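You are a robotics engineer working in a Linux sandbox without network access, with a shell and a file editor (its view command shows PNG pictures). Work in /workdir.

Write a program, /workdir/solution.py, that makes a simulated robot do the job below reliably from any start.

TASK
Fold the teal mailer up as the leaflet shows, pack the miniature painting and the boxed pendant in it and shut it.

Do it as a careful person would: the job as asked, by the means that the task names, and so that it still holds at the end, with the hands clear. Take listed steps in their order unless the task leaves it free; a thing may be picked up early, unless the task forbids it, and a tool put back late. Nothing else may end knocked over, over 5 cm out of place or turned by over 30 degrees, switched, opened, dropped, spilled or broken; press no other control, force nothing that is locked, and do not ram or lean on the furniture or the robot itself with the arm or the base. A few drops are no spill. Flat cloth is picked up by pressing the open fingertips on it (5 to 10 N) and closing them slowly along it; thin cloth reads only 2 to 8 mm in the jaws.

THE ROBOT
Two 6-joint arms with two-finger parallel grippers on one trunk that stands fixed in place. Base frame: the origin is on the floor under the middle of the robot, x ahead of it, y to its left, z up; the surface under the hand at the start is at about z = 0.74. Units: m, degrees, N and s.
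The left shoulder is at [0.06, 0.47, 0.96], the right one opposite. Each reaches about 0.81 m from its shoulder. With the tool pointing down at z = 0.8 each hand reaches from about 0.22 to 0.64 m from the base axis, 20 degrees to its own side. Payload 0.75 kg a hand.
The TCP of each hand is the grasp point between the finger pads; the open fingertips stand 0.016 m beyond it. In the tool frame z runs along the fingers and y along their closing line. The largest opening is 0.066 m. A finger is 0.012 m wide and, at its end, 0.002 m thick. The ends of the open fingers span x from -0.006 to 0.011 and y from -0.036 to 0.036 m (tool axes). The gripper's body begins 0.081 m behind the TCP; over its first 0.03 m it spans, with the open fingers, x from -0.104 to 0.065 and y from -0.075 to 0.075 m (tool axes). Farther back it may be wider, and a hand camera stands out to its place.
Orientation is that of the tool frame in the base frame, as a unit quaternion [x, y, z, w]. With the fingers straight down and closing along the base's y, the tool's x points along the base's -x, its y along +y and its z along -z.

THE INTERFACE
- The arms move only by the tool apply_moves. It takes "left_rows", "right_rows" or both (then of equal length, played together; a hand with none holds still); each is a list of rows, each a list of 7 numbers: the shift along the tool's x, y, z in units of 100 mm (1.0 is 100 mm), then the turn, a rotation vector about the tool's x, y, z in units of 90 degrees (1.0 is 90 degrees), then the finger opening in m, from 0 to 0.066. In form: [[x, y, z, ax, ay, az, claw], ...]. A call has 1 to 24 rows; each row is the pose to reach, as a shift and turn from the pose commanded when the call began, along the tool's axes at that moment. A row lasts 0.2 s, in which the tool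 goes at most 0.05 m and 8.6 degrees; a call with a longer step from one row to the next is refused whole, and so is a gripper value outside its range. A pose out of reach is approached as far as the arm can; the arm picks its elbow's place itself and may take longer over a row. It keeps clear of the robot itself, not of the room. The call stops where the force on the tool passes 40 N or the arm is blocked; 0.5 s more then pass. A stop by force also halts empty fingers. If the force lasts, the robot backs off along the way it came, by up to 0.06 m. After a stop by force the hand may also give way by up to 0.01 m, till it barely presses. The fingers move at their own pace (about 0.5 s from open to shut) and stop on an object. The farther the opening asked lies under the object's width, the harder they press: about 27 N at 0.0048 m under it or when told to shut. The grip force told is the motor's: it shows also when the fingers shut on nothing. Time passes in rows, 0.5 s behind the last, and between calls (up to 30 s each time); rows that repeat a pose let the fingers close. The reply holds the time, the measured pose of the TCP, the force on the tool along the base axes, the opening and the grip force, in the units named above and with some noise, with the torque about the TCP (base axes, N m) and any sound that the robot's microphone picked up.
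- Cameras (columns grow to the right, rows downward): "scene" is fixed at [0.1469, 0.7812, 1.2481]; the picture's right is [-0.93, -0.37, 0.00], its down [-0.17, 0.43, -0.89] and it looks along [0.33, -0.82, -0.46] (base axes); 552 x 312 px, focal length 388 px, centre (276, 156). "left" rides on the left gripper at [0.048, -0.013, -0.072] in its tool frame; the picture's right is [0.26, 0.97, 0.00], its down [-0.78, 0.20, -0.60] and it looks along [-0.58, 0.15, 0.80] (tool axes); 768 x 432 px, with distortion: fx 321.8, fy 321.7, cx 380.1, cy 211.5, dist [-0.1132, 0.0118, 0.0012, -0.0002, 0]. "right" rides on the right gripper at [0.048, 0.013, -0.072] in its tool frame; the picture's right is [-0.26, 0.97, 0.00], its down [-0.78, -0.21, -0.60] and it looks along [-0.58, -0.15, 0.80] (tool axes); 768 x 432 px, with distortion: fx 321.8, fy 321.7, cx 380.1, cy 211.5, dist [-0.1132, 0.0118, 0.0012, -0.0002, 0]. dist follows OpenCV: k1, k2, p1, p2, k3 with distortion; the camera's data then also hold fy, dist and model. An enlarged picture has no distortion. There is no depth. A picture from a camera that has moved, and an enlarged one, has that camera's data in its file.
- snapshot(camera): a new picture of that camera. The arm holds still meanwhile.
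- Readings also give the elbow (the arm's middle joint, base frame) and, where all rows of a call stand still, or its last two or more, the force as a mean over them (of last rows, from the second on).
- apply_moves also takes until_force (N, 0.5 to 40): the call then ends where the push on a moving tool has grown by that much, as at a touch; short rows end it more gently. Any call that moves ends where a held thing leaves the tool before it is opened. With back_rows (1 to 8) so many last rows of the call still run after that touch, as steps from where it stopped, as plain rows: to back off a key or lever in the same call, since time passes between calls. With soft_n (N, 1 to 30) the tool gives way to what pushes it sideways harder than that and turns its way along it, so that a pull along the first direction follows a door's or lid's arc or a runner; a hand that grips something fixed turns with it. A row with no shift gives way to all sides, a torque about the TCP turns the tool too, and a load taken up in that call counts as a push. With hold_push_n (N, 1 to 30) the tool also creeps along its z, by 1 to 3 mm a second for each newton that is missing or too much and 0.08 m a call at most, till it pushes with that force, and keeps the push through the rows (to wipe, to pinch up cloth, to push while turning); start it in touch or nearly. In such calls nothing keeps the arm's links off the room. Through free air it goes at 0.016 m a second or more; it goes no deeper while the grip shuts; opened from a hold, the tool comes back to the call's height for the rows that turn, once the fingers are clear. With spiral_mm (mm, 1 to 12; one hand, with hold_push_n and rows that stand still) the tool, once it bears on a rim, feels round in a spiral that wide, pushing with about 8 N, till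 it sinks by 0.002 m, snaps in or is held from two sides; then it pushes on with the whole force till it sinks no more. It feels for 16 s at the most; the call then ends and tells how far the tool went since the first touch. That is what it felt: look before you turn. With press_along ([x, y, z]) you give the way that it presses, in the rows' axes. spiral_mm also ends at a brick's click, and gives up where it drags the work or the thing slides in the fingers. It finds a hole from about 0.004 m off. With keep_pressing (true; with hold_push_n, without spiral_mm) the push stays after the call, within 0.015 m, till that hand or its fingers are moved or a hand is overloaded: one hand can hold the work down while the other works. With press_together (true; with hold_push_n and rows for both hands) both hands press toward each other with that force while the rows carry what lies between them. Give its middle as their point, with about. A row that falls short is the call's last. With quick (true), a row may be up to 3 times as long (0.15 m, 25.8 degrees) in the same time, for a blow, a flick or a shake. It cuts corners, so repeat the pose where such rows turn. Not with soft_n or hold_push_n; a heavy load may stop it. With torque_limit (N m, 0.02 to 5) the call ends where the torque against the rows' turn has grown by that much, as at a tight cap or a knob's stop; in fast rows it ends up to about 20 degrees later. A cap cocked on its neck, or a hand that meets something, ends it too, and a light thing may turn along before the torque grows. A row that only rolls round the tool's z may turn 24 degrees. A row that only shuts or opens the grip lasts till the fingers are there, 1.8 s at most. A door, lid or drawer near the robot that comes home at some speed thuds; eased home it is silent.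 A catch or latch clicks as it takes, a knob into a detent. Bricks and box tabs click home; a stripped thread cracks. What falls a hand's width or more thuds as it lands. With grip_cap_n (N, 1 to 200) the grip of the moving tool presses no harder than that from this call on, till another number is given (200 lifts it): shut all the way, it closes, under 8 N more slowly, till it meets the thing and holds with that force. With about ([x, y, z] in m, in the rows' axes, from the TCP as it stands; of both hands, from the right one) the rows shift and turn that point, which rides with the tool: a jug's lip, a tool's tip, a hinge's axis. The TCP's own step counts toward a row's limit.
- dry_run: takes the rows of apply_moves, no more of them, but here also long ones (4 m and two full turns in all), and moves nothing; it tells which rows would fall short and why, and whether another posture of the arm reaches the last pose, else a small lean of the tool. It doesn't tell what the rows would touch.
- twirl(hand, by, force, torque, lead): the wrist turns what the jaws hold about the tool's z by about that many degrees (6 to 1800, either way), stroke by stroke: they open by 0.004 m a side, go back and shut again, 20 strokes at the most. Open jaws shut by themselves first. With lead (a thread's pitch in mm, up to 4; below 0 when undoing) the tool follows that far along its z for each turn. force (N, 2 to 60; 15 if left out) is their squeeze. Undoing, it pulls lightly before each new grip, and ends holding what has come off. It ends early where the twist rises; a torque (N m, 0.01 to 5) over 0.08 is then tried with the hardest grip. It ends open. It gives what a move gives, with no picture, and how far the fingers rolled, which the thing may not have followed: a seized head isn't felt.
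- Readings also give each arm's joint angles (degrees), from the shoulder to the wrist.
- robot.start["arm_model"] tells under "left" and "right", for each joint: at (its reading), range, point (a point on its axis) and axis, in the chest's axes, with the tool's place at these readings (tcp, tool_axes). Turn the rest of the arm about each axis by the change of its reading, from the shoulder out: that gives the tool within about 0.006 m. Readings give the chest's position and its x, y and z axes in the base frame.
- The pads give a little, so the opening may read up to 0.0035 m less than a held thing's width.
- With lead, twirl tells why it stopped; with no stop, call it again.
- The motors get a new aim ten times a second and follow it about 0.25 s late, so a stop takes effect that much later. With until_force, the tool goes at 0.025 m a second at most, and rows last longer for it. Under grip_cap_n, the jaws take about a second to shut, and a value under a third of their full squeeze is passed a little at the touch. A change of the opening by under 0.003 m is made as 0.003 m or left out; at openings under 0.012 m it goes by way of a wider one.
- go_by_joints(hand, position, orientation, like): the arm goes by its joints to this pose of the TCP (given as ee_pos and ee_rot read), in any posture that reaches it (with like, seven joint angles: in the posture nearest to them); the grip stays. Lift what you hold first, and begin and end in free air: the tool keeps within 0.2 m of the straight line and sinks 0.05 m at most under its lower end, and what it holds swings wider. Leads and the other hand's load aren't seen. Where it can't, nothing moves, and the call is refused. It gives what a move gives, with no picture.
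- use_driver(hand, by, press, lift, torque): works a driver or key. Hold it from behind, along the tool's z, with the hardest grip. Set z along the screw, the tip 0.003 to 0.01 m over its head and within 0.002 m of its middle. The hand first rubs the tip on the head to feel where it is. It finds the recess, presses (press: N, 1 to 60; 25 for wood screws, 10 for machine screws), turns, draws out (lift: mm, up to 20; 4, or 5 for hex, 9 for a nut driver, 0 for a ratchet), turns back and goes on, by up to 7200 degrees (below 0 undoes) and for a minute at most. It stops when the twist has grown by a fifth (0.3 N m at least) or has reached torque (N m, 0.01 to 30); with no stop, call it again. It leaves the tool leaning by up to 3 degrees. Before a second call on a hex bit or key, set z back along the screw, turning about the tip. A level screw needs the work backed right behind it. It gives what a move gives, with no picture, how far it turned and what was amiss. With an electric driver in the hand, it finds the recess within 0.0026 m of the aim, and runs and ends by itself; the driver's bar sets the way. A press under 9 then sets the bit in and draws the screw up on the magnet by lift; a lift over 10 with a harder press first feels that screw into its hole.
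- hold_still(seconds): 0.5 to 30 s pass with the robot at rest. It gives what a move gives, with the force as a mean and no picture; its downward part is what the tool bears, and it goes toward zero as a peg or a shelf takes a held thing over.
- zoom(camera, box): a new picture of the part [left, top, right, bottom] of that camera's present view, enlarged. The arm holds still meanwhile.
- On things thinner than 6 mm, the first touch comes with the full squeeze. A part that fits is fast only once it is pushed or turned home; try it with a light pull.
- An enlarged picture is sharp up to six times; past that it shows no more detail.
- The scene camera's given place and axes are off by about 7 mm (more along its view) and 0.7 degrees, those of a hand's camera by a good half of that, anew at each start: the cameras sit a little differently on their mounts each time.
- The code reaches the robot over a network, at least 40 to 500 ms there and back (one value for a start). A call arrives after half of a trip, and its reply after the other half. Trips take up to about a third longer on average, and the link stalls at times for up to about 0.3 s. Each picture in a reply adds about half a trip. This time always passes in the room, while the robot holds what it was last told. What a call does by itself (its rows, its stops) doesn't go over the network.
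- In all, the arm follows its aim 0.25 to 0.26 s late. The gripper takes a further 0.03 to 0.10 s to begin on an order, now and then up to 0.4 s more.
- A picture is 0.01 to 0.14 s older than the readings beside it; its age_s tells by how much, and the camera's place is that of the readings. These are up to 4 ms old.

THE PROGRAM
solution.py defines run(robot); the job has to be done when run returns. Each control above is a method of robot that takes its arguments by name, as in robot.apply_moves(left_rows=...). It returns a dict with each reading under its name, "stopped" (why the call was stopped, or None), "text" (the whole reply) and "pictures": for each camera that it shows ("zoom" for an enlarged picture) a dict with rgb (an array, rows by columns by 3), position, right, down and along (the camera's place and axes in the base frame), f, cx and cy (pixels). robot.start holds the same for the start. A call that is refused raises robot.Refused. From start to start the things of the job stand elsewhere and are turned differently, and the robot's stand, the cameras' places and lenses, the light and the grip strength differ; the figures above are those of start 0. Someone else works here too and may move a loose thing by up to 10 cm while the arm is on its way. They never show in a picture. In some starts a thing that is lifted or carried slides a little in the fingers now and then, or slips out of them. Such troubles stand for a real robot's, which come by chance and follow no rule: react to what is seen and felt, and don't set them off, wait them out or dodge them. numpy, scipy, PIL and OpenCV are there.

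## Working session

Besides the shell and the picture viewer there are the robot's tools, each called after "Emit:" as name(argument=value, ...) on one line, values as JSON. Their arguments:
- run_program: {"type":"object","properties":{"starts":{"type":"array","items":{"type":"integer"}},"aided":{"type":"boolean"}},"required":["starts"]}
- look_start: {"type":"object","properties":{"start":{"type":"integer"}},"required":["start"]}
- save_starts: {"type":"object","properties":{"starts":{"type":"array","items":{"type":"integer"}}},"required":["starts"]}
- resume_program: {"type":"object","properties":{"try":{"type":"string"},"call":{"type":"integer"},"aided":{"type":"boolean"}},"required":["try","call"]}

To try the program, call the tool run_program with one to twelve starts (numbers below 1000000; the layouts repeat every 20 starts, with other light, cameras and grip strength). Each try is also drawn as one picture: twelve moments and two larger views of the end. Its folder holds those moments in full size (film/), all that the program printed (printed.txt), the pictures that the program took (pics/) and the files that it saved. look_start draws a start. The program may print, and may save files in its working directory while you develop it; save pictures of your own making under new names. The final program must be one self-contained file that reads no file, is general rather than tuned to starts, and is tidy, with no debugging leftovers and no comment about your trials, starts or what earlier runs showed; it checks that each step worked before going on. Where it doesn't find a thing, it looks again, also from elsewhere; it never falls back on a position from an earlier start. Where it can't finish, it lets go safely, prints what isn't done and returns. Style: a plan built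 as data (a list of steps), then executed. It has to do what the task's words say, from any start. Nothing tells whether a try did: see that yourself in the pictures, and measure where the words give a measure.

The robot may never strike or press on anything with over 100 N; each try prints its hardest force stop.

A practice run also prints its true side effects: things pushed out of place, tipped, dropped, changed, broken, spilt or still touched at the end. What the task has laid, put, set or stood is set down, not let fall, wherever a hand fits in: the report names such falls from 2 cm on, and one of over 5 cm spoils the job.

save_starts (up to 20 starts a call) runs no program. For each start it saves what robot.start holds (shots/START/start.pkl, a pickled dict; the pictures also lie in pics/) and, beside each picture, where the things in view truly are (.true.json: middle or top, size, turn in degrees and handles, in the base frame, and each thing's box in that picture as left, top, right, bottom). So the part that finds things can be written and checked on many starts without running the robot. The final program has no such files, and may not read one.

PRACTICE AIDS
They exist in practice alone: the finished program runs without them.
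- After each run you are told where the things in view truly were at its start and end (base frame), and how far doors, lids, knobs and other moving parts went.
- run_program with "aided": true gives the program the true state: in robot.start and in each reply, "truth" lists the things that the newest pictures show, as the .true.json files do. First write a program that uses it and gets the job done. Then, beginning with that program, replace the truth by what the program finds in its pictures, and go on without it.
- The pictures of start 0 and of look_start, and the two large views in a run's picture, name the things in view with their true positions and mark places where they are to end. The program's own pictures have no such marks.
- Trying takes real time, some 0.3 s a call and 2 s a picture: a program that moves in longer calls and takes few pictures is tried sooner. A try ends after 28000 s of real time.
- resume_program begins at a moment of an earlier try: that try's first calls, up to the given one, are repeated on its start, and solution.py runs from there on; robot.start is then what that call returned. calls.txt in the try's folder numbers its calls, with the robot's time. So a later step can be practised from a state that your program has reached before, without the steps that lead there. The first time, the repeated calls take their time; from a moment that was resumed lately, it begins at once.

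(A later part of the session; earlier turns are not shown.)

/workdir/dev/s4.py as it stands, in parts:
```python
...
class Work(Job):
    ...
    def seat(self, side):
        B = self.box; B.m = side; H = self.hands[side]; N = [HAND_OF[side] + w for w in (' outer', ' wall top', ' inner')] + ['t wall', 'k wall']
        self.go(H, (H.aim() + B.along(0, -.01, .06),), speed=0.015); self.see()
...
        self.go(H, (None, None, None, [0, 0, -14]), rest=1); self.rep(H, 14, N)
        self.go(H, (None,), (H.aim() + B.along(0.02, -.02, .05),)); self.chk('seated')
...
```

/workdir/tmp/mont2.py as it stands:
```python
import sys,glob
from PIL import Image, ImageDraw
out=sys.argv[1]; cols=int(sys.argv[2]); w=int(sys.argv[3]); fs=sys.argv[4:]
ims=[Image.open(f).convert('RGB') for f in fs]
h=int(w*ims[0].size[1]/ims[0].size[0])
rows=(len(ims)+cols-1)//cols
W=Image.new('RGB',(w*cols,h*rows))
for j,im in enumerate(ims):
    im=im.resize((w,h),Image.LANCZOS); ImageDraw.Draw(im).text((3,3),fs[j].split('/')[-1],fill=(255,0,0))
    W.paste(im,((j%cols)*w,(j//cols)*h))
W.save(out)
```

```bash
cd /workdir; cat dev/s4.py
```

```text
def rim(hinge, axis, point, deg):
    return hinge + turn(axis, deg) @ (np.array(point, float) - hinge)

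class Work(Job):
    def press(self, hand, x, y, R, force=22, high=60):
        B = self.box; hand.finger = 0
        self.fly((hand, B.at(x, y, high), R, 0.0))
        self.fly((hand, B.at(x, y, 12)))
        self.go(hand, (B.at(x, y, 3),), speed=0.005)
        self.go(hand, (None, None, None, [0, 0, -force]), rest=1)
        self.holder = hand
    def unpress(self, rise=0.07):
        hand = self.holder; self.holder = None
        self.go(hand, (None,), (hand.aim() - hand.goal[1][:, 2] * rise,))
    def braced(self, hand, *stops, share=0.7, **k):
        rows = hand.path(stops, **k); H = self.holder
        if H is None: return self.play({hand: rows})
        self.play({hand: rows, H: [(H.aim(), H.goal[1], H.gap, np.r_[-share * r[3][:2], H.push[2]]) for r in rows]})
    def catch(self, hand, edge, az, R, push, over=True):
        B = self.box; out = heading(az); edge = np.array([*edge, 0.]); hand.finger = int(np.sign(R[:, 1] @ B.along(out)))
        if over: self.fly((hand, B.at(edge + 7 * out + [0, 0, 40]), R, OPEN))
        self.fly((hand, B.at(edge + 7 * out + [0, 0, 6])))
        self.go(hand, (B.at(edge + 7 * out + [0, 0, -1]), None, None, [0, 0, -3]), speed=0.003)
        self.braced(hand, (B.at(edge + [0, 0, -1]), None, None, B.along(push) * min(1, 5 / np.linalg.norm(push)) + [0, 0, -3]), (None, None, None, B.along(push) + [0, 0, -4]))
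    def drag(self, x, y, yaw):
        B = self.box; L, R = self.hands[-1], self.hands[1]
        for k in range(2):
            self.see(); c0, y0 = B.centre.copy(), B.yaw
            if np.hypot(x - c0[0], y - c0[1]) < 0.006 and abs(yaw - y0) < 2.5: break
            spots = {h: np.array([118. * h.side, 0, 3]) for h in (L, R)}
            T = {h: yawed(-90 - y0) @ B.tool(90 - 90 * h.side, 20, 0, -h.side) for h in spots}
            for z in (60, 12): self.fly(*[(h, B.at(p + [0, 0, z]), T[h], 0.0) for h, p in spots.items()])
            self.play({h: h.path([(B.at(p),), (None, None, None, [0, 0, -12])], 0.005, rest=1) for h, p in spots.items()})
            def at(p, t): return c0 + (np.array([x, y, TABLE]) - c0) * t + yawed(y0 + (yaw - y0) * t) @ p / 1000
            def ff(p, t): d = at(p, t) - at(p, t - .01); return d / np.linalg.norm(d) * 5.3 + [0, 0, -12]
            self.play({h: h.path([(at(p, t), None, None, ff(p, t)) for t in np.linspace(0, 1, 6)] + [(None, None, None, [0, 0, -12])], 0.012) for h, p in spots.items()})
            for h in spots: self.rep(h, 'drag')
            self.play({h: h.path([(None,), (h.aim() + [0, 0, .06],)]) for h in spots}); self.chk('drag')
        self.see()
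    def sweep(self, hand, stop, angles, name, gain=0.6):
        extra = np.zeros(3); out = ''
        for a in angles:
            p, R, gap, push = stop(a)
            self.braced(hand, (p, R, gap, push + extra), speed=0.006)
            m = hand.missing_push(); extra = np.clip(extra + gain * m, -10, 10)
            out += f" | {a:.0f}>{self.now(name):.0f} {(yawed(self.box.yaw).T@(hand.push-m))[1:].round(1)} e{(self.box.local(hand.tip())-self.box.local(hand.aim()))[1:].round()}"
        print(out)
    def front1(self):
        B = self.box; L, R = self.hands[-1], self.hands[1]; hinge, axis = np.array([0, -51.4, 1.5]), [-1, 0, 0]
        self.fly((R, B.at(120, -40, 120), B.tool(270, 0, 0, -1), OPEN))
        self.press(L, -6, 22, B.lean(131, 36, 5)); self.rep(L, 'hold'); self.chk('hold'); self.see()
        way = heading(100)
        self.catch(R, (32, -110.3), 270, B.tool(270, 4, 0, -1), 13 * way); self.rep(R, 'caught'); self.chk('catch', 1)
        for a in (8, 16, 22, 28):
            self.braced(R, (B.at(rim(hinge, axis, [32, -110.3, -1], a)), None, None, B.along(way) * np.interp(a, [20, 40], [13, 10])), speed=0.004); self.rep(R, a)
        self.braced(R, (B.at(rim(hinge, axis, [32, -110.3, -1], 20)),), (B.at(32, -120, 12),), speed=0.005); self.chk('pass 1')
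    def front2(self):
        B = self.box; L, R = self.hands[-1], self.hands[1]; hinge, axis = np.array([0, -51.4, 1.5]), [-1, 0, 0]
        self.see(); a0 = B.angle['front wall']
        if a0 < 6: raise Trouble('no set')
        self.go(R, (B.at(32, -118, 3),), speed=0.005)
        edge = lambda a: rim(hinge, axis, [32, -110.3, 0], a)
        over = edge(a0)[2] - 3
        def stop(a):
            p = edge(a) - [0, 0, over] if a < 90 else rim(hinge, axis, [32, -51.4 - 57 + over, 0], a)
            h = np.interp(a, [a0, a0 + 10, 45, 60, 90, 150], [2, 6, 6, 5, 4.5, 2])
            return B.at(p), B.tool(270, np.interp(a, [60, 90], [4, 0]), np.interp(a, [45, 100], [0, 20]), -1), np.interp(a, [80, 110], [OPEN, .03]), B.along(0, h, 0)
        for a in np.arange(a0, 56, 10): self.braced(R, stop(a), speed=0.005); self.rep(R, round(a))
        self.sweep(R, stop, list(range(65, 140, 10)) + [141, 144], 'front wall'); self.dwell(6); self.rep(R, 'top'); self.chk('top', 1)
        self.braced(R, *[stop(a)[:3] for a in (130, 110, 90, 75)], speed=0.01); self.go(R, (R.aim() + B.along(0, -.01, .05),)); self.chk('back')
    def dwell(self, t): self.take(self.robot.hold_still(seconds=t))
    def wing_stop(self, a, h, over=15):
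        B = self.box; hinge, axis = np.array([0, 51.6, 1.5]), [1, 0, 0]
        p = rim(hinge, axis, [97, 196.8, 0], a) - [0, 0, over] if a < 90 else rim(hinge, axis, [97, 196.8 - over, 0], a)
        return B.at(p), B.tool(np.interp(a, [10, 70], [70, 90]), np.interp(a, [0, 25, 50, 90], [6, 10, 10, 0]), -np.interp(a, [20, 90], [12, 25]), 1), OPEN, B.along(heading(np.interp(a, [20, 70], [248, 262]))) * h
    def back1(self):
        B = self.box; L, R = self.hands[-1], self.hands[1]; hinge, axis = np.array([0, 51.6, 1.5]), [1, 0, 0]
        self.unpress(); self.see()
        self.fly((R, B.at(160, 0, 150)))
        self.press(L, -2, -4, B.lean(220, 4, 124), high=80); self.rep(L, 'hold'); self.chk('hold'); self.see()
        way = heading(248); self.fly((R, B.at(150, 170, 90), B.tool(70, 6, -12, 1), OPEN))
        self.catch(R, (95, 197.5), 70, B.tool(70, 6, -12, 1), 9 * way); self.rep(R, 'caught'); self.chk('catch', 1)
        for a in (8, 16, 22, 28):
            self.braced(R, (B.at(rim(hinge, axis, [95, 197.5, -1], a)), None, None, B.along(way) * 9), speed=0.006); self.rep(R, a)
        self.dwell(2); self.rep(R, 'dwell')
        self.braced(R, (B.at(rim(hinge, axis, [95, 197.5, -1], 14)), None, None, B.along(way) * 4), (B.at(100, 206, 25),), speed=0.008); self.rep(R, 'off'); self.chk('pass 1')
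    def back2(self):
        B = self.box; L, R = self.hands[-1], self.hands[1]
        self.see(); a0 = B.angle['back wall'] + .6 * B.angle['lid']; over = min(15, 147 * sin(a0))
        self.catch(R, (97, 196.8), 70, B.tool(70, 6, -12, 1), 4 * heading(248), over=False); self.rep(R, 'caught')
        for a in np.r_[15, 25:80:10]: self.braced(R, self.wing_stop(a, np.interp(a, [15, 30, 45, 75], [5, 5, 3, 1.5]), np.interp(a, [45, 65], [over, 15])), speed=0.008); self.rep(R, round(a))
        self.chk('up', 1)
        self.braced(R, *[self.wing_stop(a, 0) for a in (60, 45, 33)], speed=0.015); self.rep(R, 'off')
    def back3(self):
        B = self.box; L, R = self.hands[-1], self.hands[1]
        self.unpress(0.09); self.see()
        self.fly((L, B.at(-122, -12, 100), B.lean(168, 39, 43)))
        self.press(L, -122, -12, B.lean(168, 39, 43), high=50); self.rep(L, 'hold'); self.chk('hold'); self.see()
        for a in list(range(45, 140, 14)) + [138, 144, 150]: self.braced(R, self.wing_stop(a, np.interp(a, [45, 60, 120, 145], [1, 1.3, 1, .5])), speed=0.012); self.rep(R, round(a))
        self.dwell(6); self.chk('top', 1)
        self.braced(R, *[self.wing_stop(a, 0) for a in (130, 115, 100, 88, 78)], speed=0.015); self.go(R, (R.aim() + B.along(.05, 0, .04),)); self.chk('back')
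    def ear(self, side, front):
        B = self.box; B.m = side; H = self.hands[side]; H.finger = 0; self.see(); sg = -1 if front else 1
        name = f"{HAND_OF[side]} {'front' if front else 'back'} ear"; phi = B.angle['front wall' if front else 'back wall']
        A, Z = np.array([[(25, 47, -11), (-25, 49, -117)], [(-20, 44, -79), (3, 43, -160)]][front], float)
        u = np.array([0, sg * cos(phi), sin(phi)]); n = np.array([0, -sg * sin(phi), cos(phi)]); X = np.array([1., 0, 0])
        def stop(a, off=0, force=0):
            out = sin(a) * X - cos(a) * n
            p = np.array([85, 51.5 * sg, 1.5]) + 15 * u + 37 * (cos(a) * X + sin(a) * n) + out * (off + np.interp(a, [0, 40, 80, 152], [[6, 4, 4, 6], [8, 5, 4, 6]][front]))
            return B.at(p), B.lean(*(A + (Z - A) * min(a, 152) / 152)), 0.0, -B.along(out) * force
        p, R, *_ = stop(0, 9)
        self.fly((H, B.at(200, 0, 110), R, 0.0)); self.fly((H, p + B.along(.045, .002 * sg, .035))); self.fly((H, p)); self.rep(H, 'at', [name]); self.chk('at')
        self.go(H, stop(0, 0, 1), *[stop(a, 0, 2) for a in range(15, 76, 15)], speed=0.008); self.rep(H, 75, [name])
        self.go(H, *[stop(a, 0, 1.8) for a in range(90, 151, 15)], stop(154, 0, 1.8), speed=0.008); self.rep(H, 154, [name, 'wall']); self.chk('top', front)
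        self.dwell(6); self.pic(HAND_OF[side]); self.rep(H, 'dwell', [name])
        self.go(H, *[stop(a, 2) for a in (130, 110, 90)], stop(80, 5), (B.at(150, 10 * sg, 70),), speed=0.015); self.chk('out'); self.pic(HAND_OF[side])
    def hold(self, side):
        """the hand other than `side` holds the base"""
        B = self.box; B.m = side; H = self.hands[-side]
        old = self.holder
        if old: self.unpress(0.09)
        self.fly((self.hands[side], B.at(230, -10, 130)))
        self.see(); R = B.lean(215, 10, 91)
        self.fly((H, B.at(-190, -15, 130), R, 0.0)); self.fly((H, B.at(-56, -14, 90)))
        self.press(H, -46, -10, R, high=70); self.rep(H, 'hold'); self.chk('hold', 1)
    def side1(self, side):
        B = self.box; B.m = side; H = self.hands[side]; self.see(); hinge, axis = np.array([149, 0, 1.5]), [0, -1, 0]; N = [HAND_OF[side] + w for w in (' outer', ' wall top', ' inner')]
        R = B.tool(0, 7, -6, -1); way = heading(182)
        self.fly((H, B.at(215, -20, 100), R, OPEN))
        self.catch(H, (211, -26), 0, R, 9 * way); self.rep(H, 'caught', N); self.chk('catch')
        for a in (10, 20, 30, 40, 50):
            self.braced(H, (B.at(rim(hinge, axis, [211, -26, -1], a)), None, None, B.along(way) * np.interp(a, [25, 50], [9, 5])), speed=0.005); self.rep(H, a, N)
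        self.chk('lifted', 1)
        self.braced(H, (B.at(rim(hinge, axis, [211, -26, -1], 30)), None, None, B.along(way) * 1), (B.at(222, -26, 25),), (B.at(235, -26, 60),), speed=0.01); self.chk('pass 1'); self.pic()
    def side2(self, side):
        B = self.box; B.m = side; H = self.hands[side]; self.see(); hinge, axis = np.array([88.3, 0, 1.5]), [0, -1, 0]; N = [HAND_OF[side] + w for w in (' outer', ' wall top', ' inner')]
        Y = -4; T = lambda lean: B.tool(0, lean, -5, -1)
        H.finger = -int(np.sign(T(0)[:, 1] @ B.along(1, 0, 0)))
        self.fly((H, B.at(240, Y, 60), T(36), 0.0)); self.fly((H, B.at(230, Y, 16))); self.fly((H, B.at(224, Y, 6))); self.chk('low')
        def stop(a, r, lean, f): return B.at(rim(hinge, axis, [88.3 + r, Y, -1], a)), T(lean), 0.0, B.along(-1, 0, .3) * f
        self.braced(H, (B.at(207, Y, 6), None, None, B.along(-1, 0, 0)), speed=0.005); self.rep(H, 'under', N)
        for a, r, lean in ((10, 116, 38), (20, 113, 42), (40, 110, 45), (60, 104, 45), (75, 92, 42), (88, 80, 38)):
            self.braced(H, stop(a, r, lean, 2), speed=0.01); self.rep(H, a, N)
        self.chk('up', 1)
    def straighten(self, side, front):
        B = self.box; B.m = side; H = self.hands[side]; H.finger = 0; self.see(); sg = -1 if front else 1
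        if front:
            self.fly((H, B.at(190, -30, 90), B.lean(-20, 44, -79), 0.0)); self.fly((H, B.at(135, -85, 50))); self.fly((H, B.at(76, -82, 28))); self.chk('at')
            self.go(H, (B.at(76, -59, 28), None, None, B.along(0, 2, 0)), speed=0.006, rest=1); self.rep(H, 'pushed', ['t wall', 'k wall']); self.chk('pushed', 1)
            self.go(H, (B.at(76, -80, 28),), (B.at(150, -85, 60),), speed=0.015); self.chk('out')
        else:
            p, R, *_ = self.wing_stop(62, 0); H.finger = int(np.sign(R[:, 1] @ B.along(0, 1, 0)))
            self.fly((H, B.at(200, 60, 130), R, OPEN)); self.fly((H, p + B.along(.05, 0, .02))); self.fly((H, p)); self.chk('at')
            self.go(H, self.wing_stop(78, .3), self.wing_stop(91, .5), speed=0.012, rest=1); self.rep(H, 'pushed', ['t wall', 'k wall']); self.chk('pushed', 1)
            self.go(H, self.wing_stop(75, 0), (self.wing_stop(75, 0)[0] + B.along(.06, 0, .03),), speed=0.02); self.chk('out')
    def side3(self, side):
        B = self.box; B.m = side; H = self.hands[side]; N = [HAND_OF[side] + w for w in (' outer', ' wall top', ' inner')] + ['t wall', 'k wall']
        Y = -4; T = lambda lean: B.tool(0, lean, -np.interp(lean, [5, 30], [23, 3]), -1)
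        def stop(psi, r, lean, f, gap=None):
            d = np.array([-sin(psi), 0, cos(psi)]); out = np.array([cos(psi), 0, sin(psi)]); top = np.clip(psi - 30, psi / 3, 90)
            p = np.array([88.3, Y, 60.4]) + 7 * np.array([-sin(top), 0, cos(top)]) + r * d + 2.5 * out
            if gap is None: gap = min(OPEN, (90.5 - p[0]) / cos(lean) / 1000)
            return B.at(p), T(lean), gap, -B.along(out) * f
        for k in ((35, 12, 36, 5, .012), (50, 10, 33, 8, .018), (70, 10, 28, 9, .024), (90, 11, 24, 9), (105, 13, 21, 8), (118, 17, 18, 6), (133, 30, 12, 3.5), (145, 42, 6, 2), (152, 50, 1, 1)):
            self.braced(H, stop(*k), speed=0.006); self.rep(H, k[0], N)
            if k[0] in (90, 152): self.chk(k[0], 1)
            if k[0] == 133: old = self.holder; self.unpress(0.09); self.fly((old, B.at(-200, -20, 130)))
        H.finger *= -1; R = T(0)
        for k in range(6):
            self.go(H, (B.at(90, Y, 11 - min(k, 2)), R, 0.0), rest=3); self.rep(H, 'squeezed', N)
            if H.opening < .012: break
            self.go(H, (None, None, H.opening + .004), rest=1); self.rep(H, 'eased', N)
        else: raise Trouble('jam')
        H.gap = .01
        H.finger = 0; self.go(H, (None, None, 0.04), rest=2); self.rep(H, 'opened', N)
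    def seat(self, side):
        B = self.box; B.m = side; H = self.hands[side]; N = [HAND_OF[side] + w for w in (' outer', ' wall top', ' inner')] + ['t wall', 'k wall']
        self.go(H, (H.aim() + B.along(0, -.01, .06),), speed=0.015); self.see()
        self.fly((H, B.at(83, -10, 74), B.tool(0, 0, -27, -1), 0.0))
        self.go(H, (B.at(83, -10, 64),), speed=0.004); self.rep(H, 'on', N)
        self.go(H, (None, None, None, [0, 0, -14]), rest=1); self.rep(H, 14, N)
        self.go(H, (None,), (H.aim() + B.along(0.02, -.02, .05),)); self.chk('seated')
    def wing(self, side):
        B = self.box; B.m = side; H = self.hands[side]; G = self.hands[-side]; N = ['lid']; self.see()
        self.fly((H, B.at(230, 0, 170)))
        R = B.tool(0, 0, -17, 1); G.finger = 0
        self.fly((G, B.at(-130, -40, 150), R, 0.05)); self.fly((G, B.at(-9, -24, 90))); self.fly((G, B.at(-9, -3, 12)))
        self.go(G, (B.at(-9, 0, 3),), speed=0.005); self.go(G, (None, None, None, [0, 0, -24]), rest=1); self.holder = G; self.rep(G, 'hold', N); self.chk('hold'); self.see()
        yl = 51.6 + 58.8 * cos(B.angle['back wall']) + 52 * cos(B.angle['back wall'] + B.angle['lid'])
        R = B.tool(90, 0, -72, 1); H.finger = -int(np.sign(R[:, 1] @ B.along(0, 1, 0)))
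        def stop(a, f=3., r=44):
            out = np.array([sin(a), cos(a), 0]); flex = np.interp(a, [0, 15, 90, 120], [0, -7, 0, 2]) * f / 3
            p = np.array([77.2 + r * cos(a), yl + flex - r * sin(a) + np.interp(a, [0, 20, 60, 90], [4, 2, 2, 0]), 112]) + 1.5 * out
            return B.at(p), R, min(OPEN, (yl + np.interp(a, [90, 120], [25, 4]) - p[1]) / 1000), -B.along(out * [1, a < 90, 1]) * f
        self.fly((H, B.at(170, yl + 14, 125), R, OPEN)); self.fly((H, B.at(119, yl + 14, 112))); self.chk('at')
        for a in (0, 15, 35, 55, 75, 95, 115, 135): self.braced(H, stop(a), speed=0.008); self.rep(H, a, N)
        self.chk('135', 1)
        gap = 3 + 52 * sin(23)
        self.go(H, (B.at(24, yl + 2 - gap, 112), None, gap / 1000), speed=0.008); self.rep(H, 'pinched', N); self.chk('pinched', 1)
        self.dwell(6); self.rep(H, 'dwell', N)
        self.go(H, *[stop(a, 0) for a in (135, 115, 100, 85)], speed=0.01); self.go(H, (B.at(130, 0, 125),)); self.rep(H, 'off', N); self.chk('off')
        self.go(G, (None,), (B.at(-9, -24, 90),), (B.at(-60, -50, 150),)); self.holder = None; self.chk('out')
    def pack(self, side, name, x):
        B = self.box; B.m = 1; H = self.hands[side]; H.finger = 0; self.see(); t = self.truth[name]
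        self.fly((self.hands[-side], B.at(-230 * side, -10, 170)))
        R = B.tool(0, 0, -19, 1); c = np.array([*t['centre'][:2], TABLE + .006])
        options = [yawed(t['yaw'] - B.yaw + k) @ R for k in (0, 180)]
        P = min(options, key=lambda P: abs(inverse(side, c - P @ TIP, P)[5] - inverse(side, B.at(x, 0, 30), R)[5]))
        self.fly((H, c + [0, 0, .1], P, OPEN)); self.fly((H, c + [0, 0, .03])); self.go(H, (c,), speed=0.008)
        H.squeeze = 0.008; self.go(H, (None, None, 0.051), rest=2); self.rep(H, 'grip', ['x']); self.chk('grip')
        self.go(H, (c + [0, 0, .09],), speed=0.02); self.fly((H, B.at(x * 2 + 60 * side, -70, 110), R)); self.fly((H, B.at(x, -30, 95))); self.fly((H, B.at(x, -4, 78))); self.chk('over')
        self.go(H, (B.at(x, -3, 50),), (B.at(x, 3, 20),), speed=0.015); self.go(H, (B.at(x, 3, 9),), speed=0.004, rest=1); self.rep(H, 'down', ['x']); self.chk('down', 1)
        H.squeeze = 0; self.go(H, (None, None, 0.058), rest=2)
        self.go(H, (B.at(x, 0, 35),), (B.at(x, -25, 95),), (B.at(x + 60 * side, -50, 140),), speed=0.02); self.chk('out'); self.pic(); t = self.truth[name]; print(B.local(np.array(t['centre'])), t['yaw'] - B.yaw)
    def track(self, H, stops, N, gain=0.5, speed=0.008):
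        extra = np.zeros(3)
        for tag, (p, R, gap, push) in stops:
            self.go(H, (p, R, gap, push + extra), speed=speed); self.rep(H, tag, N); extra = np.clip(extra + gain * H.missing_push(), -4, 4)
    def tuck(self, side):
        B = self.box; B.m = side; H, G = self.hands[side], self.hands[-side]; self.see(); N = ['lid', 'tuck']
        R = B.tool(90, 0, 63, 1); G.finger = H.finger = 0; P = B.tool(90, 0, -22, -1)
        self.fly((G, B.at(-130, -25, 110), R, 0.028), (H, B.at(150, 20, 250), P, .03)); self.fly((G, B.at(-79, -25, 78)))
        self.go(G, (B.at(-79, -25, 67),), speed=0.004); self.go(G, (None, None, None, [0, 0, -15]), rest=1); self.holder = G; self.rep(G, 'hold', N); self.chk('hold'); self.see()
        bw, lid = B.angle['back wall'], B.angle['back wall'] + B.angle['lid']
        hinge = np.array([0, 51.6 + 58.8 * cos(bw), 1.5 + 58.8 * sin(bw)])
        def stop(a, r, gap, down=0):
            tilt = lid - 90 + min(5, a / 3); T = turn([1, 0, 0], a + tilt)
            return B.at(hinge + turn([1, 0, 0], tilt) @ [0, 0, 99.5] + T @ [5 + (r - 22) * .4, 0, r]), B.axes @ T @ B.axes.T @ P, gap, np.array([0, 0, -down])
        self.fly((H, *stop(0, 75, .03)[:3])); self.fly((H, *stop(0, 22, .03)[:3])); self.chk('at')
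        H.squeeze = 0.004; self.go(H, stop(0, 22, .003), rest=3); self.rep(H, 'grip', N)
        for b in (30, 60, 87): self.go(H, *[stop(a, 22, .003, 4) for a in (b - 20, b - 10, b)]); self.rep(H, b, N)
        self.chk('rolled', 1); self.dwell(3)
        self.go(H, *[stop(a, 22, .003, 2) for a in (77, 67, 57)], stop(47, 22, .003)); H.squeeze = 0
        self.go(H, stop(47, 22, .02), rest=1); self.go(H, stop(47, 75, .02)); self.rep(H, 'off', N); self.chk('off')
    def wedge(self, a, t, lean, slack=0, f=0, r=40):
        B = self.box; bw = B.angle['back wall']; hinge = np.array([10, 51.6 + 58.8 * cos(bw), 1.5 + 58.8 * sin(bw)])
        u = lambda a: np.array([0, -sin(a), cos(a)]); n = lambda a: np.array([0, cos(a), sin(a)])
        arm = r * u(a + t) + 1.5 * n(a + t); gap = (1.5 - arm @ n(a)) / cos(a - lean)
        return B.at(hinge + 99.5 * u(a) + arm), B.tool(90, -lean, -15, -1), min(OPEN, (gap + slack) / 1000), np.array([0, 0, -f])
    def tuck2(self, side):
        B = self.box; B.m = side; H = self.hands[side]; self.see(); N = ['lid', 'tuck']; a0, t0 = B.angle['back wall'] + B.angle['lid'] - 90, B.angle['tuck flap']
        p, R, *_ = self.wedge(a0, t0, 0); H.finger = -int(np.sign(R[:, 1] @ B.along(0, 1, 0)))
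        self.fly((H, p + B.along(0.01, 0, .05), R, OPEN)); self.fly((H, p + [0, 0, .008])); self.chk('at')
        self.track(H, [(k[:2], self.wedge(*k)) for k in ((2, 60, 0, 30, 1.5), (2, 80, 0, 15, 4), (0, 100, 0, 4, 5), (0, 118, 0, 1, 4), (0, 135, 0, 0, 2), (0, 150, 0, 0, 0, 48), (0, 168, 0, 0, 0, 58))], N)
        self.chk('pinched', 1); self.dwell(6); self.rep(H, 'dwell', N)
        self.go(H, *[self.wedge(*k) for k in ((0, 150, 0, 0, 0, 48), (0, 140, 0, 0, 0, 44))], speed=0.008); self.rep(H, 'eased', N)
    def shut(self, side):
        B = self.box; B.m = side; H = self.hands[side]; N = ['lid', 'tuck']; bw = B.angle['back wall']; hinge = np.array([10, 51.6 + 58.8 * cos(bw), 1.5 + 58.8 * sin(bw)])
        u = lambda a: np.array([0, -sin(a), cos(a)]); n = lambda a: np.array([0, cos(a), sin(a)])
        self.track(H, [(k[:2], self.wedge(*k)) for k in ((10, 140, 3, 0, 1, 44), (20, 140, 8, 0, 2, 44))], N); G = self.holder; self.holder = None
        self.go(G, (None,), (G.aim() + B.along(-.06, 0, .05),)); self.rep(H, 'alone', N)
        self.track(H, [(k[:2], self.wedge(*k)) for k in ((32, 140, 16, 0, 3, 44), (45, 135, 24, 0, 3, 42), (56, 125, 27, 0, 3, 38), (66, 116, 27, 0, 3, 34))], N); self.chk('entry', 1)
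        p = H.aim() - H.finger * H.goal[1][:, 1] * H.gap; H.finger *= -1; s0 = (B.local(p) - hinge) @ u(66)
        on = lambda a, s, lean, f: (B.at(hinge + s * u(a) + 1.5 * n(a)), B.tool(90, -lean, -15, -1), OPEN, -B.along(n(a)) * f)
        self.track(H, [(k[0], on(*k)) for k in ((68, s0, 14, 3), (77, s0, 8, 4), (85, s0, 4, 5), (90, s0, 2, 6))], N, speed=0.005)
        self.go(H, on(90, s0, 2, 14)); self.rep(H, 'pressed', N)
        self.chk('shut', 1); self.go(H, (None,), (H.aim() + [0, 0, .08],), speed=0.01); self.dwell(3); self.pic(); self.pic(HAND_OF[side]); self.rep(H, 'off')
PLAN = [('drag', 0.355, 0.0, -90), ('front1',), ('front2',), ('back1',), ('back2',), ('back3',),
        ('ear', 1, 0), ('ear', 1, 1), ('hold', -1), ('ear', -1, 0), ('ear', -1, 1), ('straighten', -1, 1), ('straighten', -1, 0), ('side1', -1), ('side2', -1), ('side3', -1), ('seat', -1),
        ('hold', 1), ('side1', 1), ('side2', 1), ('side3', 1), ('seat', 1), ('wing', 1), ('wing', -1), ('pack', -1, 'miniature painting', -31), ('pack', 1, 'boxed pendant', 31), ('tuck', 1), ('tuck2', 1), ('shut', 1)]
UPTO = 27
def run(robot):
    w = Work(robot)
    try:
        if LOCAL and os.environ.get('FROM'): w.done = int(os.environ['FROM']); w.see(); exec(os.environ.get('PRE', ''))
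        for i, (name, *args) in enumerate(PLAN[:int(os.environ.get('TO', UPTO))]):
            if i >= w.done: getattr(w, name)(*args); w.mark(i + 1)
    except Trouble as e: print('TROUBLE', e); w.mark(99)
```

```bash
cd /workdir
cat runs/040_start6/printed.txt | cut -c1-260; ls runs/040_start6 runs/040_start6/film runs/040_start6/pics
```

```text
NOTE ['2.01 times; it has an f, cx and cy of its own']
NOTE ['2.01 times; it has an f, cx and cy of its own']
   hold aim [-46. -10.   3.] err [ 0.3  0.4 -0.7] g 0 push [  0.   0. -22.] felt [-2.  0. 22.] [363.   1.] y-92 t0 bw=88 fw=88 lbe=89 lfe=89 liw=86 low=90 lwt=94 rbe=90 rfe=90
== step 18 done, call 216, t 407 [363.   1.] y-92 t0 bw=88 fw=88 lbe=89 lfe=89 liw=86 low=90 lwt=94 rbe=90 rfe=90
   caught aim [211. -26.  -1.] err [-1.  -0.5  1. ] g 66 push [-9.  -0.3 -4. ] felt [13. -5. 11.] [363.   1.] y-92 t0 
   10 aim [210. -26.  10.] err [-1.3 -0.2 -1.9] g 66 push [-9.  -0.3  0. ] felt [ 6.  1. -7.] [363.   1.] y-92 t0 row=4
   20 aim [208. -26.  20.] err [-1.  -0.4 -1.6] g 66 push [-9.  -0.3  0. ] felt [10. -0. -5.] [363.   1.] y-92 t0 riw=9 rwt=9
   30 aim [204. -26.  30.] err [-0.6 -0.4 -2.5] g 66 push [-8.2 -0.3  0. ] felt [ 9. -3. -4.] [363.   1.] y-92 t0 riw=14 rwt=14
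   40 aim [198. -26.  39.] err [-4.9  0.6  0.2] g 65 push [-6.6 -0.2  0. ] felt [ 3.  1. -5.] [363.   1.] y-92 t0 riw=32 rwt=15
   50 aim [191. -26.  47.] err [-3.8  0.5 -0.6] g 64 push [-5.  -0.2  0. ] felt [ 3.  0. -4.] [363.   1.] y-92 t0 riw=36 row=4 rwt=14
== step 19 done, call 229, t 430 [363.   1.] y-92 t0 bw=88 fw=88 lbe=89 lfe=89 liw=86 low=90 lwt=94 rbe=90 rfe=90 riw=14
   under aim [207.  -4.   6.] err [ 3.   0.7 -0.9] g 0 push [-1.  0.  0.] felt [ 5. -6.  5.] [363.   2.] y-92 t0 riw=14
   10 aim [203.  -4.  19.] err [ 3.   0.7 -0.9] g 0 push [-2.   0.   0.6] felt [-0.  5. -5.] [363.   2.] y-92 t0 riw=21 rwt=4
   20 aim [195.  -4.  38.] err [ 1.3  0.6 -0.8] g 0 push [-2.   0.   0.6] felt [-2.  4. -6.] [363.   2.] y-92 t0 riw=27 row=5 rwt=9
   40 aim [174.  -4.  70.] err [ 0.  -0.1 -1.2] g 0 push [-2.   0.   0.6] felt [ 2. -1. -6.] [363.   2.] y-92 t0 riw=31 row=20 rwt=12
   60 aim [142.  -4.  90.] err [ 0.8 -0.2 -0.8] g 0 push [-2.   0.   0.6] felt [ 2.  1. -5.] [363.   2.] y-92 t0 riw=40 row=34 rwt=15
   75 aim [115.  -4.  90.] err [ 0.4 -1.1 -0.5] g 0 push [-2.   0.   0.6] felt [ 5. -5.  2.] [363.   2.] y-92 t0 riw=28 row=62 rwt=9
   88 aim [94. -4. 81.] err [ 0.2 -1.  -0.1] g 0 push [-2.   0.   0.6] felt [ 6. -5.  3.] [363.   2.] y-92 t0 riw=23 row=81 rwt=6
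== step 20 done, call 239, t 444 [363.   2.] y-92 t0 bw=88 fw=89 lbe=89 lfe=89 liw=86 low=90 lwt=94 rbe=90 rfe=90 riw=23 row=81 rwt=6
   35 aim [82. -4. 79.] err [-0.3 -3.7 -1.4] g 12 push [-4.1  0.  -2.9] felt [ 6. -4.  4.] [363.   2.] y-92 t0 bw=88 fw=89 lwt=94 riw=24 row=90 rwt=8
   50 aim [80. -4. 75.] err [-0.7 -3.4 -1.6] g 18 push [-5.1 -0.  -6.1] felt [ 7. -5.  6.] [363.   2.] y-92 t0 bw=88 fw=89 lwt=94 riw=33 row=90 rwt=15
   70 aim [75. -4. 72.] err [-0.7 -3.7 -2.2] g 24 push [-3.1 -0.  -8.5] felt [ 4. -3.  8.] [363.   2.] y-92 t0 bw=88 fw=89 lwt=94 riw=35 row=90 rwt=38
   90 aim [71. -4. 66.] err [ 3.7 -3.8 -7.5] g 22 push [-0. -0. -9.] felt [ 4. -4.  7.] [363.   2.] y-92 t0 bw=88 fw=89 lwt=94 riw=31 row=87 rwt=85
   105 aim [68. -4. 61.] err [ 3.7 -1.2 -5.4] g 25 push [ 2.1  0.  -7.7] felt [ 3. -4.  6.] [363.   2.] y-92 t0 bw=88 fw=89 lwt=94 riw=33 row=86 rwt=89
   118 aim [65. -4. 55.] err [ 3.6 -0.1 -3.3] g 25 push [ 2.8 -0.  -5.3] felt [ 4. -5.  7.] [363.   2.] y-92 t0 bw=88 fw=89 lwt=94 riw=42 row=88 rwt=91
   133 aim [58. -4. 42.] err [ 4.5  1.5 -2.3] g 34 push [ 2.4 -0.  -2.6] felt [ 3. -5.  4.] [363.   2.] y-91 t0 bw=88 fw=89 lwt=94 riw=45 row=89 rwt=98
   145 aim [55. -4. 27.] err [ 5.5  2.5 -1.5] g 37 push [ 1.6 -0.  -1.1] felt [ 5. -3.  3.] [362.  -5.] y-91 t0 bw=88 fw=89 lwt=94 riw=47 row=89 rwt=98
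   152 aim [56. -4. 17.] err [ 5.7  4.  -0.6] g 34 push [ 0.9  0.  -0.5] felt [ 6. -3.  5.] [363.  -6.] y-91 t0 bw=88 fw=89 lwt=94 riw=54 row=89 rwt=98
   squeezed aim [90. -4. 11.] err [0.9 3.5 5.5] g 8 push [0. 0. 0.] felt [-7.  3. -0.] [365.  -7.] y-93 t0 bw=88 fw=89 lwt=94 riw=109 row=90 rwt=71
   opened aim [90. -4. 11.] err [2.3 3.1 4.9] g 40 push [0. 0. 0.] felt [-4.  2. -1.] [365.  -7.] y-93 t0 bw=88 fw=89 lwt=94 riw=109 row=90 rwt=70
== step 21 done, call 252, t 463 [365.  -7.] y-93 t0 bw=88 fw=89 lbe=89 lfe=89 liw=86 low=90 lwt=94 rbe=90 rfe=90 riw=109 row=90 rwt=70
   on aim [ 83. -10.  64.] err [ 2.4 -0.4  1.7] g 0 push [0. 0. 0.] felt [ 5. -1.  8.] [365.  -7.] y-93 t0 bw=88 fw=89 lwt=94 riw=109 row=90 rwt=70
   14 aim [ 83. -10.  64.] err [ 1.4 -0.4  1.1] g 0 push [  0.   0. -14.] felt [ 8. -4. 22.] [365.  -6.] y-93 t0 bw=88 fw=89 lwt=94 riw=109 row=90 rwt=69
== step 22 done, call 257, t 470 [365.  -6.] y-92 t0 bw=88 fw=89 lbe=89 lfe=89 liw=86 low=90 lwt=94 rbe=90 rfe=90 riw=109 row=90 rwt=70
   hold aim [-9.  0.  3.] err [ 1.6  1.4 -0.1] g 50 push [  0.   0. -24.] felt [-5. -3. 25.] [365.  -6.] y-92 t0 
   0 aim [121.  61. 112.] err [-3.6 -5.5 -2.5] g 20 push [-0. -3.  0.] felt [-3.  8. -7.] [365.  -6.] y-93 t0 rlw=5
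   15 aim [120.  41. 112.] err [-1.1 -2.4 -2.5] g 40 push [-0.8 -2.9  0. ] felt [-1.  9. -8.] [365.  -6.] y-93 t0 rlw=14
   35 aim [114.  28. 112.] err [ 0.2  0.  -2.2] g 52 push [-1.7 -2.5  0. ] felt [-0.  7. -5.] [365.  -6.] y-93 t0 rlw=26
   55 aim [104.  19. 112.] err [-0.8 -1.4 -0.9] g 61 push [-2.5 -1.7  0. ] felt [ 1.  6. -5.] [365.  -6.] y-93 t0 rlw=50
   75 aim [ 90.  13. 112.] err [-2.4 -0.7 -0. ] g 66 push [-2.9 -0.8  0. ] felt [ 4. -4.  4.] [365.  -6.] y-93 t0 rlw=78
   95 aim [ 75.  12. 112.] err [-4.6 -1.6  0.7] g 66 push [-3. -0.  0.] felt [ 6. -7.  3.] [365.  -6.] y-93 t0 rlw=104
   115 aim [ 60.  16. 112.] err [-3.2 -2.9 -0.4] g 46 push [-2.7  0.   0. ] felt [ 5. -5.  4.] [365.  -6.] y-93 t0 rlw=121
   135 aim [ 47.  25. 112.] err [-2.5 -1.5 -0.9] g 34 push [-2.1  0.   0. ] felt [ 5. -6.  4.] [365.  -6.] y-93 t0 l=-2 rlw=139
   pinched aim [ 24.  34. 112.] err [ 0.5 -0.2 -1.8] g 24 push [0. 0. 0.] felt [ 4. -6.  4.] [365.  -6.] y-93 t0 l=-2 rlw=156
   dwell aim [ 24.  34. 112.] err [-0.1  0.1 -2. ] g 24 push [0. 0. 0.] felt [ 4. -4.  3.] [365.  -6.] y-93 t0 l=-2 rlw=157
   off aim [130.  -0. 125.] err [ 1.2  2.1 -2. ] g 66 push [0. 0. 0.] felt [-3.  6. -6.] [365.  -7.] y-93 t0 l=-2 rlw=75
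== step 23 done, call 278, t 508 [365.  -7.] y-93 t0 bw=88 fw=89 lbe=89 lfe=89 liw=87 low=90 lwt=92 rbe=89 rfe=89 riw=62 rlw=75 row=51 rwt=57
   hold aim [-9. -0.  3.] err [2.2 2.  0.6] g 51 push [  0.   0. -24.] felt [-5. -2. 24.] [365.  -7.] y-93 t0 rlw=75
   0 aim [121.  62. 112.] err [-3.1 -5.7 -0.8] g 19 push [-0. -3.  0.] felt [-2.  9. -6.] [365.  -7.] y-93 t0 llw=4 rlw=75
   15 aim [120.  42. 112.] err [-2.4 -3.8 -2. ] g 39 push [-0.8 -2.9  0. ] felt [-2. 10. -8.] [365.  -7.] y-93 t0 llw=14 rlw=75
   35 aim [114.  29. 112.] err [ 1.4 -0.9 -1. ] g 52 push [-1.7 -2.5  0. ] felt [ 1. 10. -7.] [365.  -7.] y-93 t0 llw=26 rlw=75
   55 aim [104.  20. 112.] err [-0.5 -1.6  0.4] g 62 push [-2.5 -1.7  0. ] felt [-0.  9. -6.] [365.  -7.] y-93 t0 llw=50 rlw=75
   75 aim [ 90.  14. 112.] err [-0.5 -0.5  1.3] g 66 push [-2.9 -0.8  0. ] felt [ 5. -4.  1.] [365.  -7.] y-93 t0 llw=76 rlw=75
   95 aim [ 75.  13. 112.] err [-2.2 -2.1 -0.4] g 66 push [-3.  0.  0.] felt [ 6. -6.  4.] [365.  -7.] y-93 t0 llw=102 rlw=75
   115 aim [ 60.  18. 112.] err [-3.8 -4.  -0.1] g 46 push [-2.7  0.   0. ] felt [ 5. -7.  4.] [365.  -7.] y-93 t0 llw=122 rlw=75
   135 aim [ 47.  26. 112.] err [-1.9 -3.   0.1] g 34 push [-2.1  0.   0. ] felt [ 6. -7.  3.] [365.  -7.] y-93 t0 llw=138 l=-2 rlw=75
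   pinched aim [ 24.  35. 112.] err [ 1.9 -0.2 -1.7] g 23 push [0. 0. 0.] felt [ 6. -7.  3.] [365.  -7.] y-93 t0 llw=157 rlw=75
   dwell aim [ 24.  35. 112.] err [ 0.1  0.2 -1.4] g 23 push [0. 0. 0.] felt [ 4. -5.  3.] [365.  -6.] y-93 t0 llw=157 rlw=75
   off aim [130.  -0. 125.] err [ 2.1  1.7 -0.2] g 64 push [0. 0. 0.] felt [-3.  6. -6.] [365.  -6.] y-93 t0 llw=74 l=-2 rlw=75
== step 24 done, call 302, t 564 [365.  -7.] y-93 t0 bw=88 fw=89 lbe=89 lfe=89 liw=88 llw=74 low=90 lwt=91 rbe=89 rfe=89 riw=62 rlw=75 row=51 rwt=57
   grip aim [-311.  -16.    6.] err [-0.2  0.   0.3] g 47 push [0. 0. 0.] felt [-2. -1.  4.] [365.  -7.] y-93 t0 
   down aim [-31.   3.   9.] err [ 1.7 -0.1  2.2] g 47 push [0. 0. 0.] felt [-8. -5.  4.] [365.  -7.] y-93 t0 
[-32.9548  -1.7271  11.    ] -2.0
== step 25 done, call 318, t 595 [363.  -3.] y-94 t0 bw=88 fw=89 lbe=89 lfe=89 liw=88 llw=74 low=90 lwt=91 rbe=89 rfe=89 riw=62 rlw=75 row=51 rwt=57
   grip aim [265.  -7.   6.] err [ 1.  1. -1.] g 51 push [0. 0. 0.] felt [ 1. -2.  6.] [363.  -3.] y-94 t0 
   down aim [31.  3.  9.] err [-3.5  1.9  6.8] g 51 push [0. 0. 0.] felt [ 7. -4.  8.] [363.  -9.] y-93 t0 
[30.6455  6.1527 12.    ] -1.0
== step 26 done, call 332, t 615 [362. -12.] y-92 t0 bw=88 fw=89 lbe=89 lfe=89 liw=88 llw=75 low=90 lwt=91 rbe=86 rfe=89 riw=65 rlw=75 row=40 rwt=58
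   hold aim [-79. -25.  67.] err [ 2.8  0.5 -1.3] g 27 push [  0.   0. -15.] felt [-1. -2. 15.] [362. -12.] y-92 t0 llw=75 rlw=75
   grip aim [  5.  59. 182.] err [-0.5 -1.3 -2.6] g 2 push [0. 0. 0.] felt [ 5. -6.  0.] [362. -12.] y-92 t0 llw=75 rlw=75
   30 aim [  5.  37. 178.] err [-1.7 -1.8 -1. ] g 2 push [ 0.  0. -4.] felt [-6.  3.  4.] [362. -12.] y-92 t0 llw=75 l=5 rlw=75 tf=26
   60 aim [  5.  29. 170.] err [-2.7  0.2 -0.3] g 2 push [ 0.  0. -4.] felt [-0. -1.  8.] [362. -12.] y-92 t0 llw=75 l=4 rlw=75 tf=60
   87 aim [  5.  27. 160.] err [-2.8  1.1 -0.2] g 2 push [ 0.  0. -4.] felt [ 6. -3.  6.] [362. -12.] y-92 t0 llw=75 l=3 rlw=75 tf=88
   off aim [ 26.  -8. 208.] err [-1.8  1.  -3.4] g 20 push [0. 0. 0.] felt [-7.  3. -3.] [362. -12.] y-92 t0 llw=75 rlw=75 tf=49
== step 27 done, call 346, t 641 [362. -12.] y-92 t0 bw=90 fw=89 lbe=90 lfe=90 liw=84 llw=75 low=90 lwt=95 rbe=86 rfe=89 riw=65 rlw=75 row=40 rwt=58 tf=49
runs/040_start6:
calls.txt
film
film.png
log.pkl
pics
printed.txt
solution.py
state18.pkl
state19.pkl
state20.pkl
state21.pkl
state22.pkl
state23.pkl
state24.pkl
state25.pkl
state26.pkl
state27.pkl

runs/040_start6/film:
00_392s.png
01_413s.png
02_430s.png
03_453s.png
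04_477s.png
05_504s.png
06_531s.png
07_560s.png
08_589s.png
09_595s.png
10_615s.png
11_641s.png

runs/040_start6/pics:
258_zoom.json
258_zoom.png
280_scene.json
280_scene.png
375_scene.json
375_scene.png
389_scene.json
389_scene.png
```

```bash
cd /workdir; grep -n "on aim\|click\|seat\| 8 aim\|   4 aim\|squeezed" runs/038_start6/printed.txt | cut -c1-220; python3 tmp/mont2.py tmp/m.png 2 760 runs/040_start6/pics/258_zoom.png runs/040_start6/pics/280_scene.png runs/040_start6/pics/375_scene.png runs/040_start6/film/11_641s.png; ls runs/034_start6/pics; python3 - <<'E'
import pickle
L=pickle.load(open('/workdir/runs/040_start6/log.pkl','rb'))
for r in L[::-1]:
    if r.get('truth'):
        for t in r['truth']: print(t)
        break
E
```

```text
6:   on aim [83. -4. 64.] err [ 2.3 -0.9 -0.1] g 0 push [0. 0. 0.] felt [ 5. -4.  6.] [363.   1.] y-91 t0 bw=82 fw=83 liw=102 low=90 lwt=77
7:   4 aim [83. -4. 64.] err [ 1.7 -0.7 -0.3] g 0 push [ 0.  0. -4.] felt [ 3. -2.  8.] [363.   0.] y-91 t0 bw=82 fw=83 liw=100 low=90 lwt=79
8:NOTE ['heard: click']
9:   8 aim [83. -4. 64.] err [ 1.7 -0.7 -0.5] g 0 push [ 0.  0. -8.] felt [ 2. -2. 12.] [363.   0.] y-91 t0 bw=82 fw=85 liw=99 low=90 lwt=80
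131_right.json
131_right.png
134_right.json
134_right.png
142_right.json
142_right.png
144_right.json
144_right.png
165_left.json
165_left.png
167_left.json
167_left.png
175_left.json
175_left.png
177_left.json
177_left.png
190_scene.json
190_scene.png
206_left.json
206_left.png
212_left.json
212_left.png
216_left.json
216_left.png
220_left.json
220_left.png
{'name': 'teal mailer', 'centre': [0.362, -0.012, 0.741], 'size': [0.176, 0.103, 0.003], 'yaw': -92.0, 'tilt': 0, 'foot_top_z': [0.74, 0.743]}
{'name': 'miniature painting', 'centre': [0.365, 0.032, 0.751], 'size': [0.051, 0.076, 0.017], 'yaw': -92.0, 'tilt': 0, 'foot_top_z': [0.743, 0.76]}
{'name': 'teal mailer inside', 'top': [0.366, -0.012, 0.743], 'size': [0.132, 0.076], 'yaw': -92.0}
{'name': 'boxed pendant', 'centre': [0.367, -0.033, 0.752], 'size': [0.052, 0.052, 0.018], 'yaw': -95.0, 'tilt': 0, 'foot_top_z': [0.743, 0.761]}
{'name': 'teal mailer left wall top', 'centre': [0.366, 0.073, 0.8], 'moves': 'turns', 'axis': [1.0, -0.04, 0.0], 'pivot': [0.366, 0.076, 0.8], 'now': 95.0, 'shut_open': [90.0, 0.0]}
{'name': 'teal mailer left front ear', 'centre': [0.336, 0.074, 0.77], 'handles': [[0.353, 0.074, 0.767]], 'moves': 'turns', 'axis': [0.02, 0.0, -1.0], 'pivot': [0.314, 0.075, 0.772], 'now': 89.5, 'shut_open': [90.0, 0.0]}
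{'name': 'teal mailer left outer wall', 'centre': [0.366, 0.076, 0.771], 'moves': 'turns', 'axis': [1.0, -0.04, 0.0], 'pivot': [0.366, 0.076, 0.741], 'now': 89.8, 'shut_open': [90.0, 0.0]}
{'name': 'teal mailer left inner wall', 'centre': [0.366, 0.069, 0.771], 'handles': [[0.366, 0.069, 0.75]], 'moves': 'turns', 'axis': [1.0, -0.04, 0.0], 'pivot': [0.366, 0.069, 0.8], 'now': 84.3, 'shut_open': [90.0, 0.0]}
{'name': 'teal mailer left lid wing', 'centre': [0.397, 0.069, 0.85], 'handles': [[0.377, 0.075, 0.86]], 'moves': 'turns', 'axis': [-0.01, 0.0, 1.0], 'pivot': [0.417, 0.063, 0.849], 'now': 74.7, 'shut_open': [90.0, 0.0]}
{'name': 'teal mailer tuck flap', 'centre': [0.394, -0.013, 0.917], 'handles': [[0.38, -0.013, 0.929]], 'moves': 'turns', 'axis': [-0.04, -1.0, 0.0], 'pivot': [0.413, -0.014, 0.9], 'now': 48.9, 'shut_open': [90.0, 0.0]}
{'name': 'teal mailer left back ear', 'centre': [0.395, 0.072, 0.77], 'handles': [[0.378, 0.073, 0.766]], 'moves': 'turns', 'axis': [0.01, 0.0, 1.0], 'pivot': [0.418, 0.07, 0.772], 'now': 89.5, 'shut_open': [90.0, 0.0]}
{'name': 'teal mailer front wall', 'centre': [0.31, -0.01, 0.771], 'moves': 'turns', 'axis': [0.04, 1.0, 0.0], 'pivot': [0.311, -0.01, 0.741], 'now': 88.8, 'shut_open': [90.0, 0.0]}
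{'name': 'teal mailer lid', 'centre': [0.414, -0.014, 0.85], 'moves': 'turns', 'axis': [-0.04, -1.0, 0.0], 'pivot': [0.414, -0.014, 0.801], 'now': 0.9, 'shut_open': [90.0, 0.0]}
{'name': 'teal mailer back wall', 'centre': [0.414, -0.014, 0.771], 'moves': 'turns', 'axis': [-0.04, -1.0, 0.0], 'pivot': [0.414, -0.014, 0.742], 'now': 89.6, 'shut_open': [90.0, 0.0]}
{'name': 'teal mailer right lid wing', 'centre': [0.389, -0.096, 0.85], 'handles': [[0.369, -0.1, 0.86]], 'moves': 'turns', 'axis': [0.01, 0.0, -1.0], 'pivot': [0.41, -0.091, 0.849], 'now': 75.2, 'shut_open': [90.0, 0.0]}
{'name': 'teal mailer right inner wall', 'centre': [0.358, -0.117, 0.795], 'handles': [[0.359, -0.096, 0.801]], 'moves': 'turns', 'axis': [-1.0, 0.04, 0.0], 'pivot': [0.357, -0.144, 0.787], 'now': 64.8, 'shut_open': [90.0, 0.0]}
```

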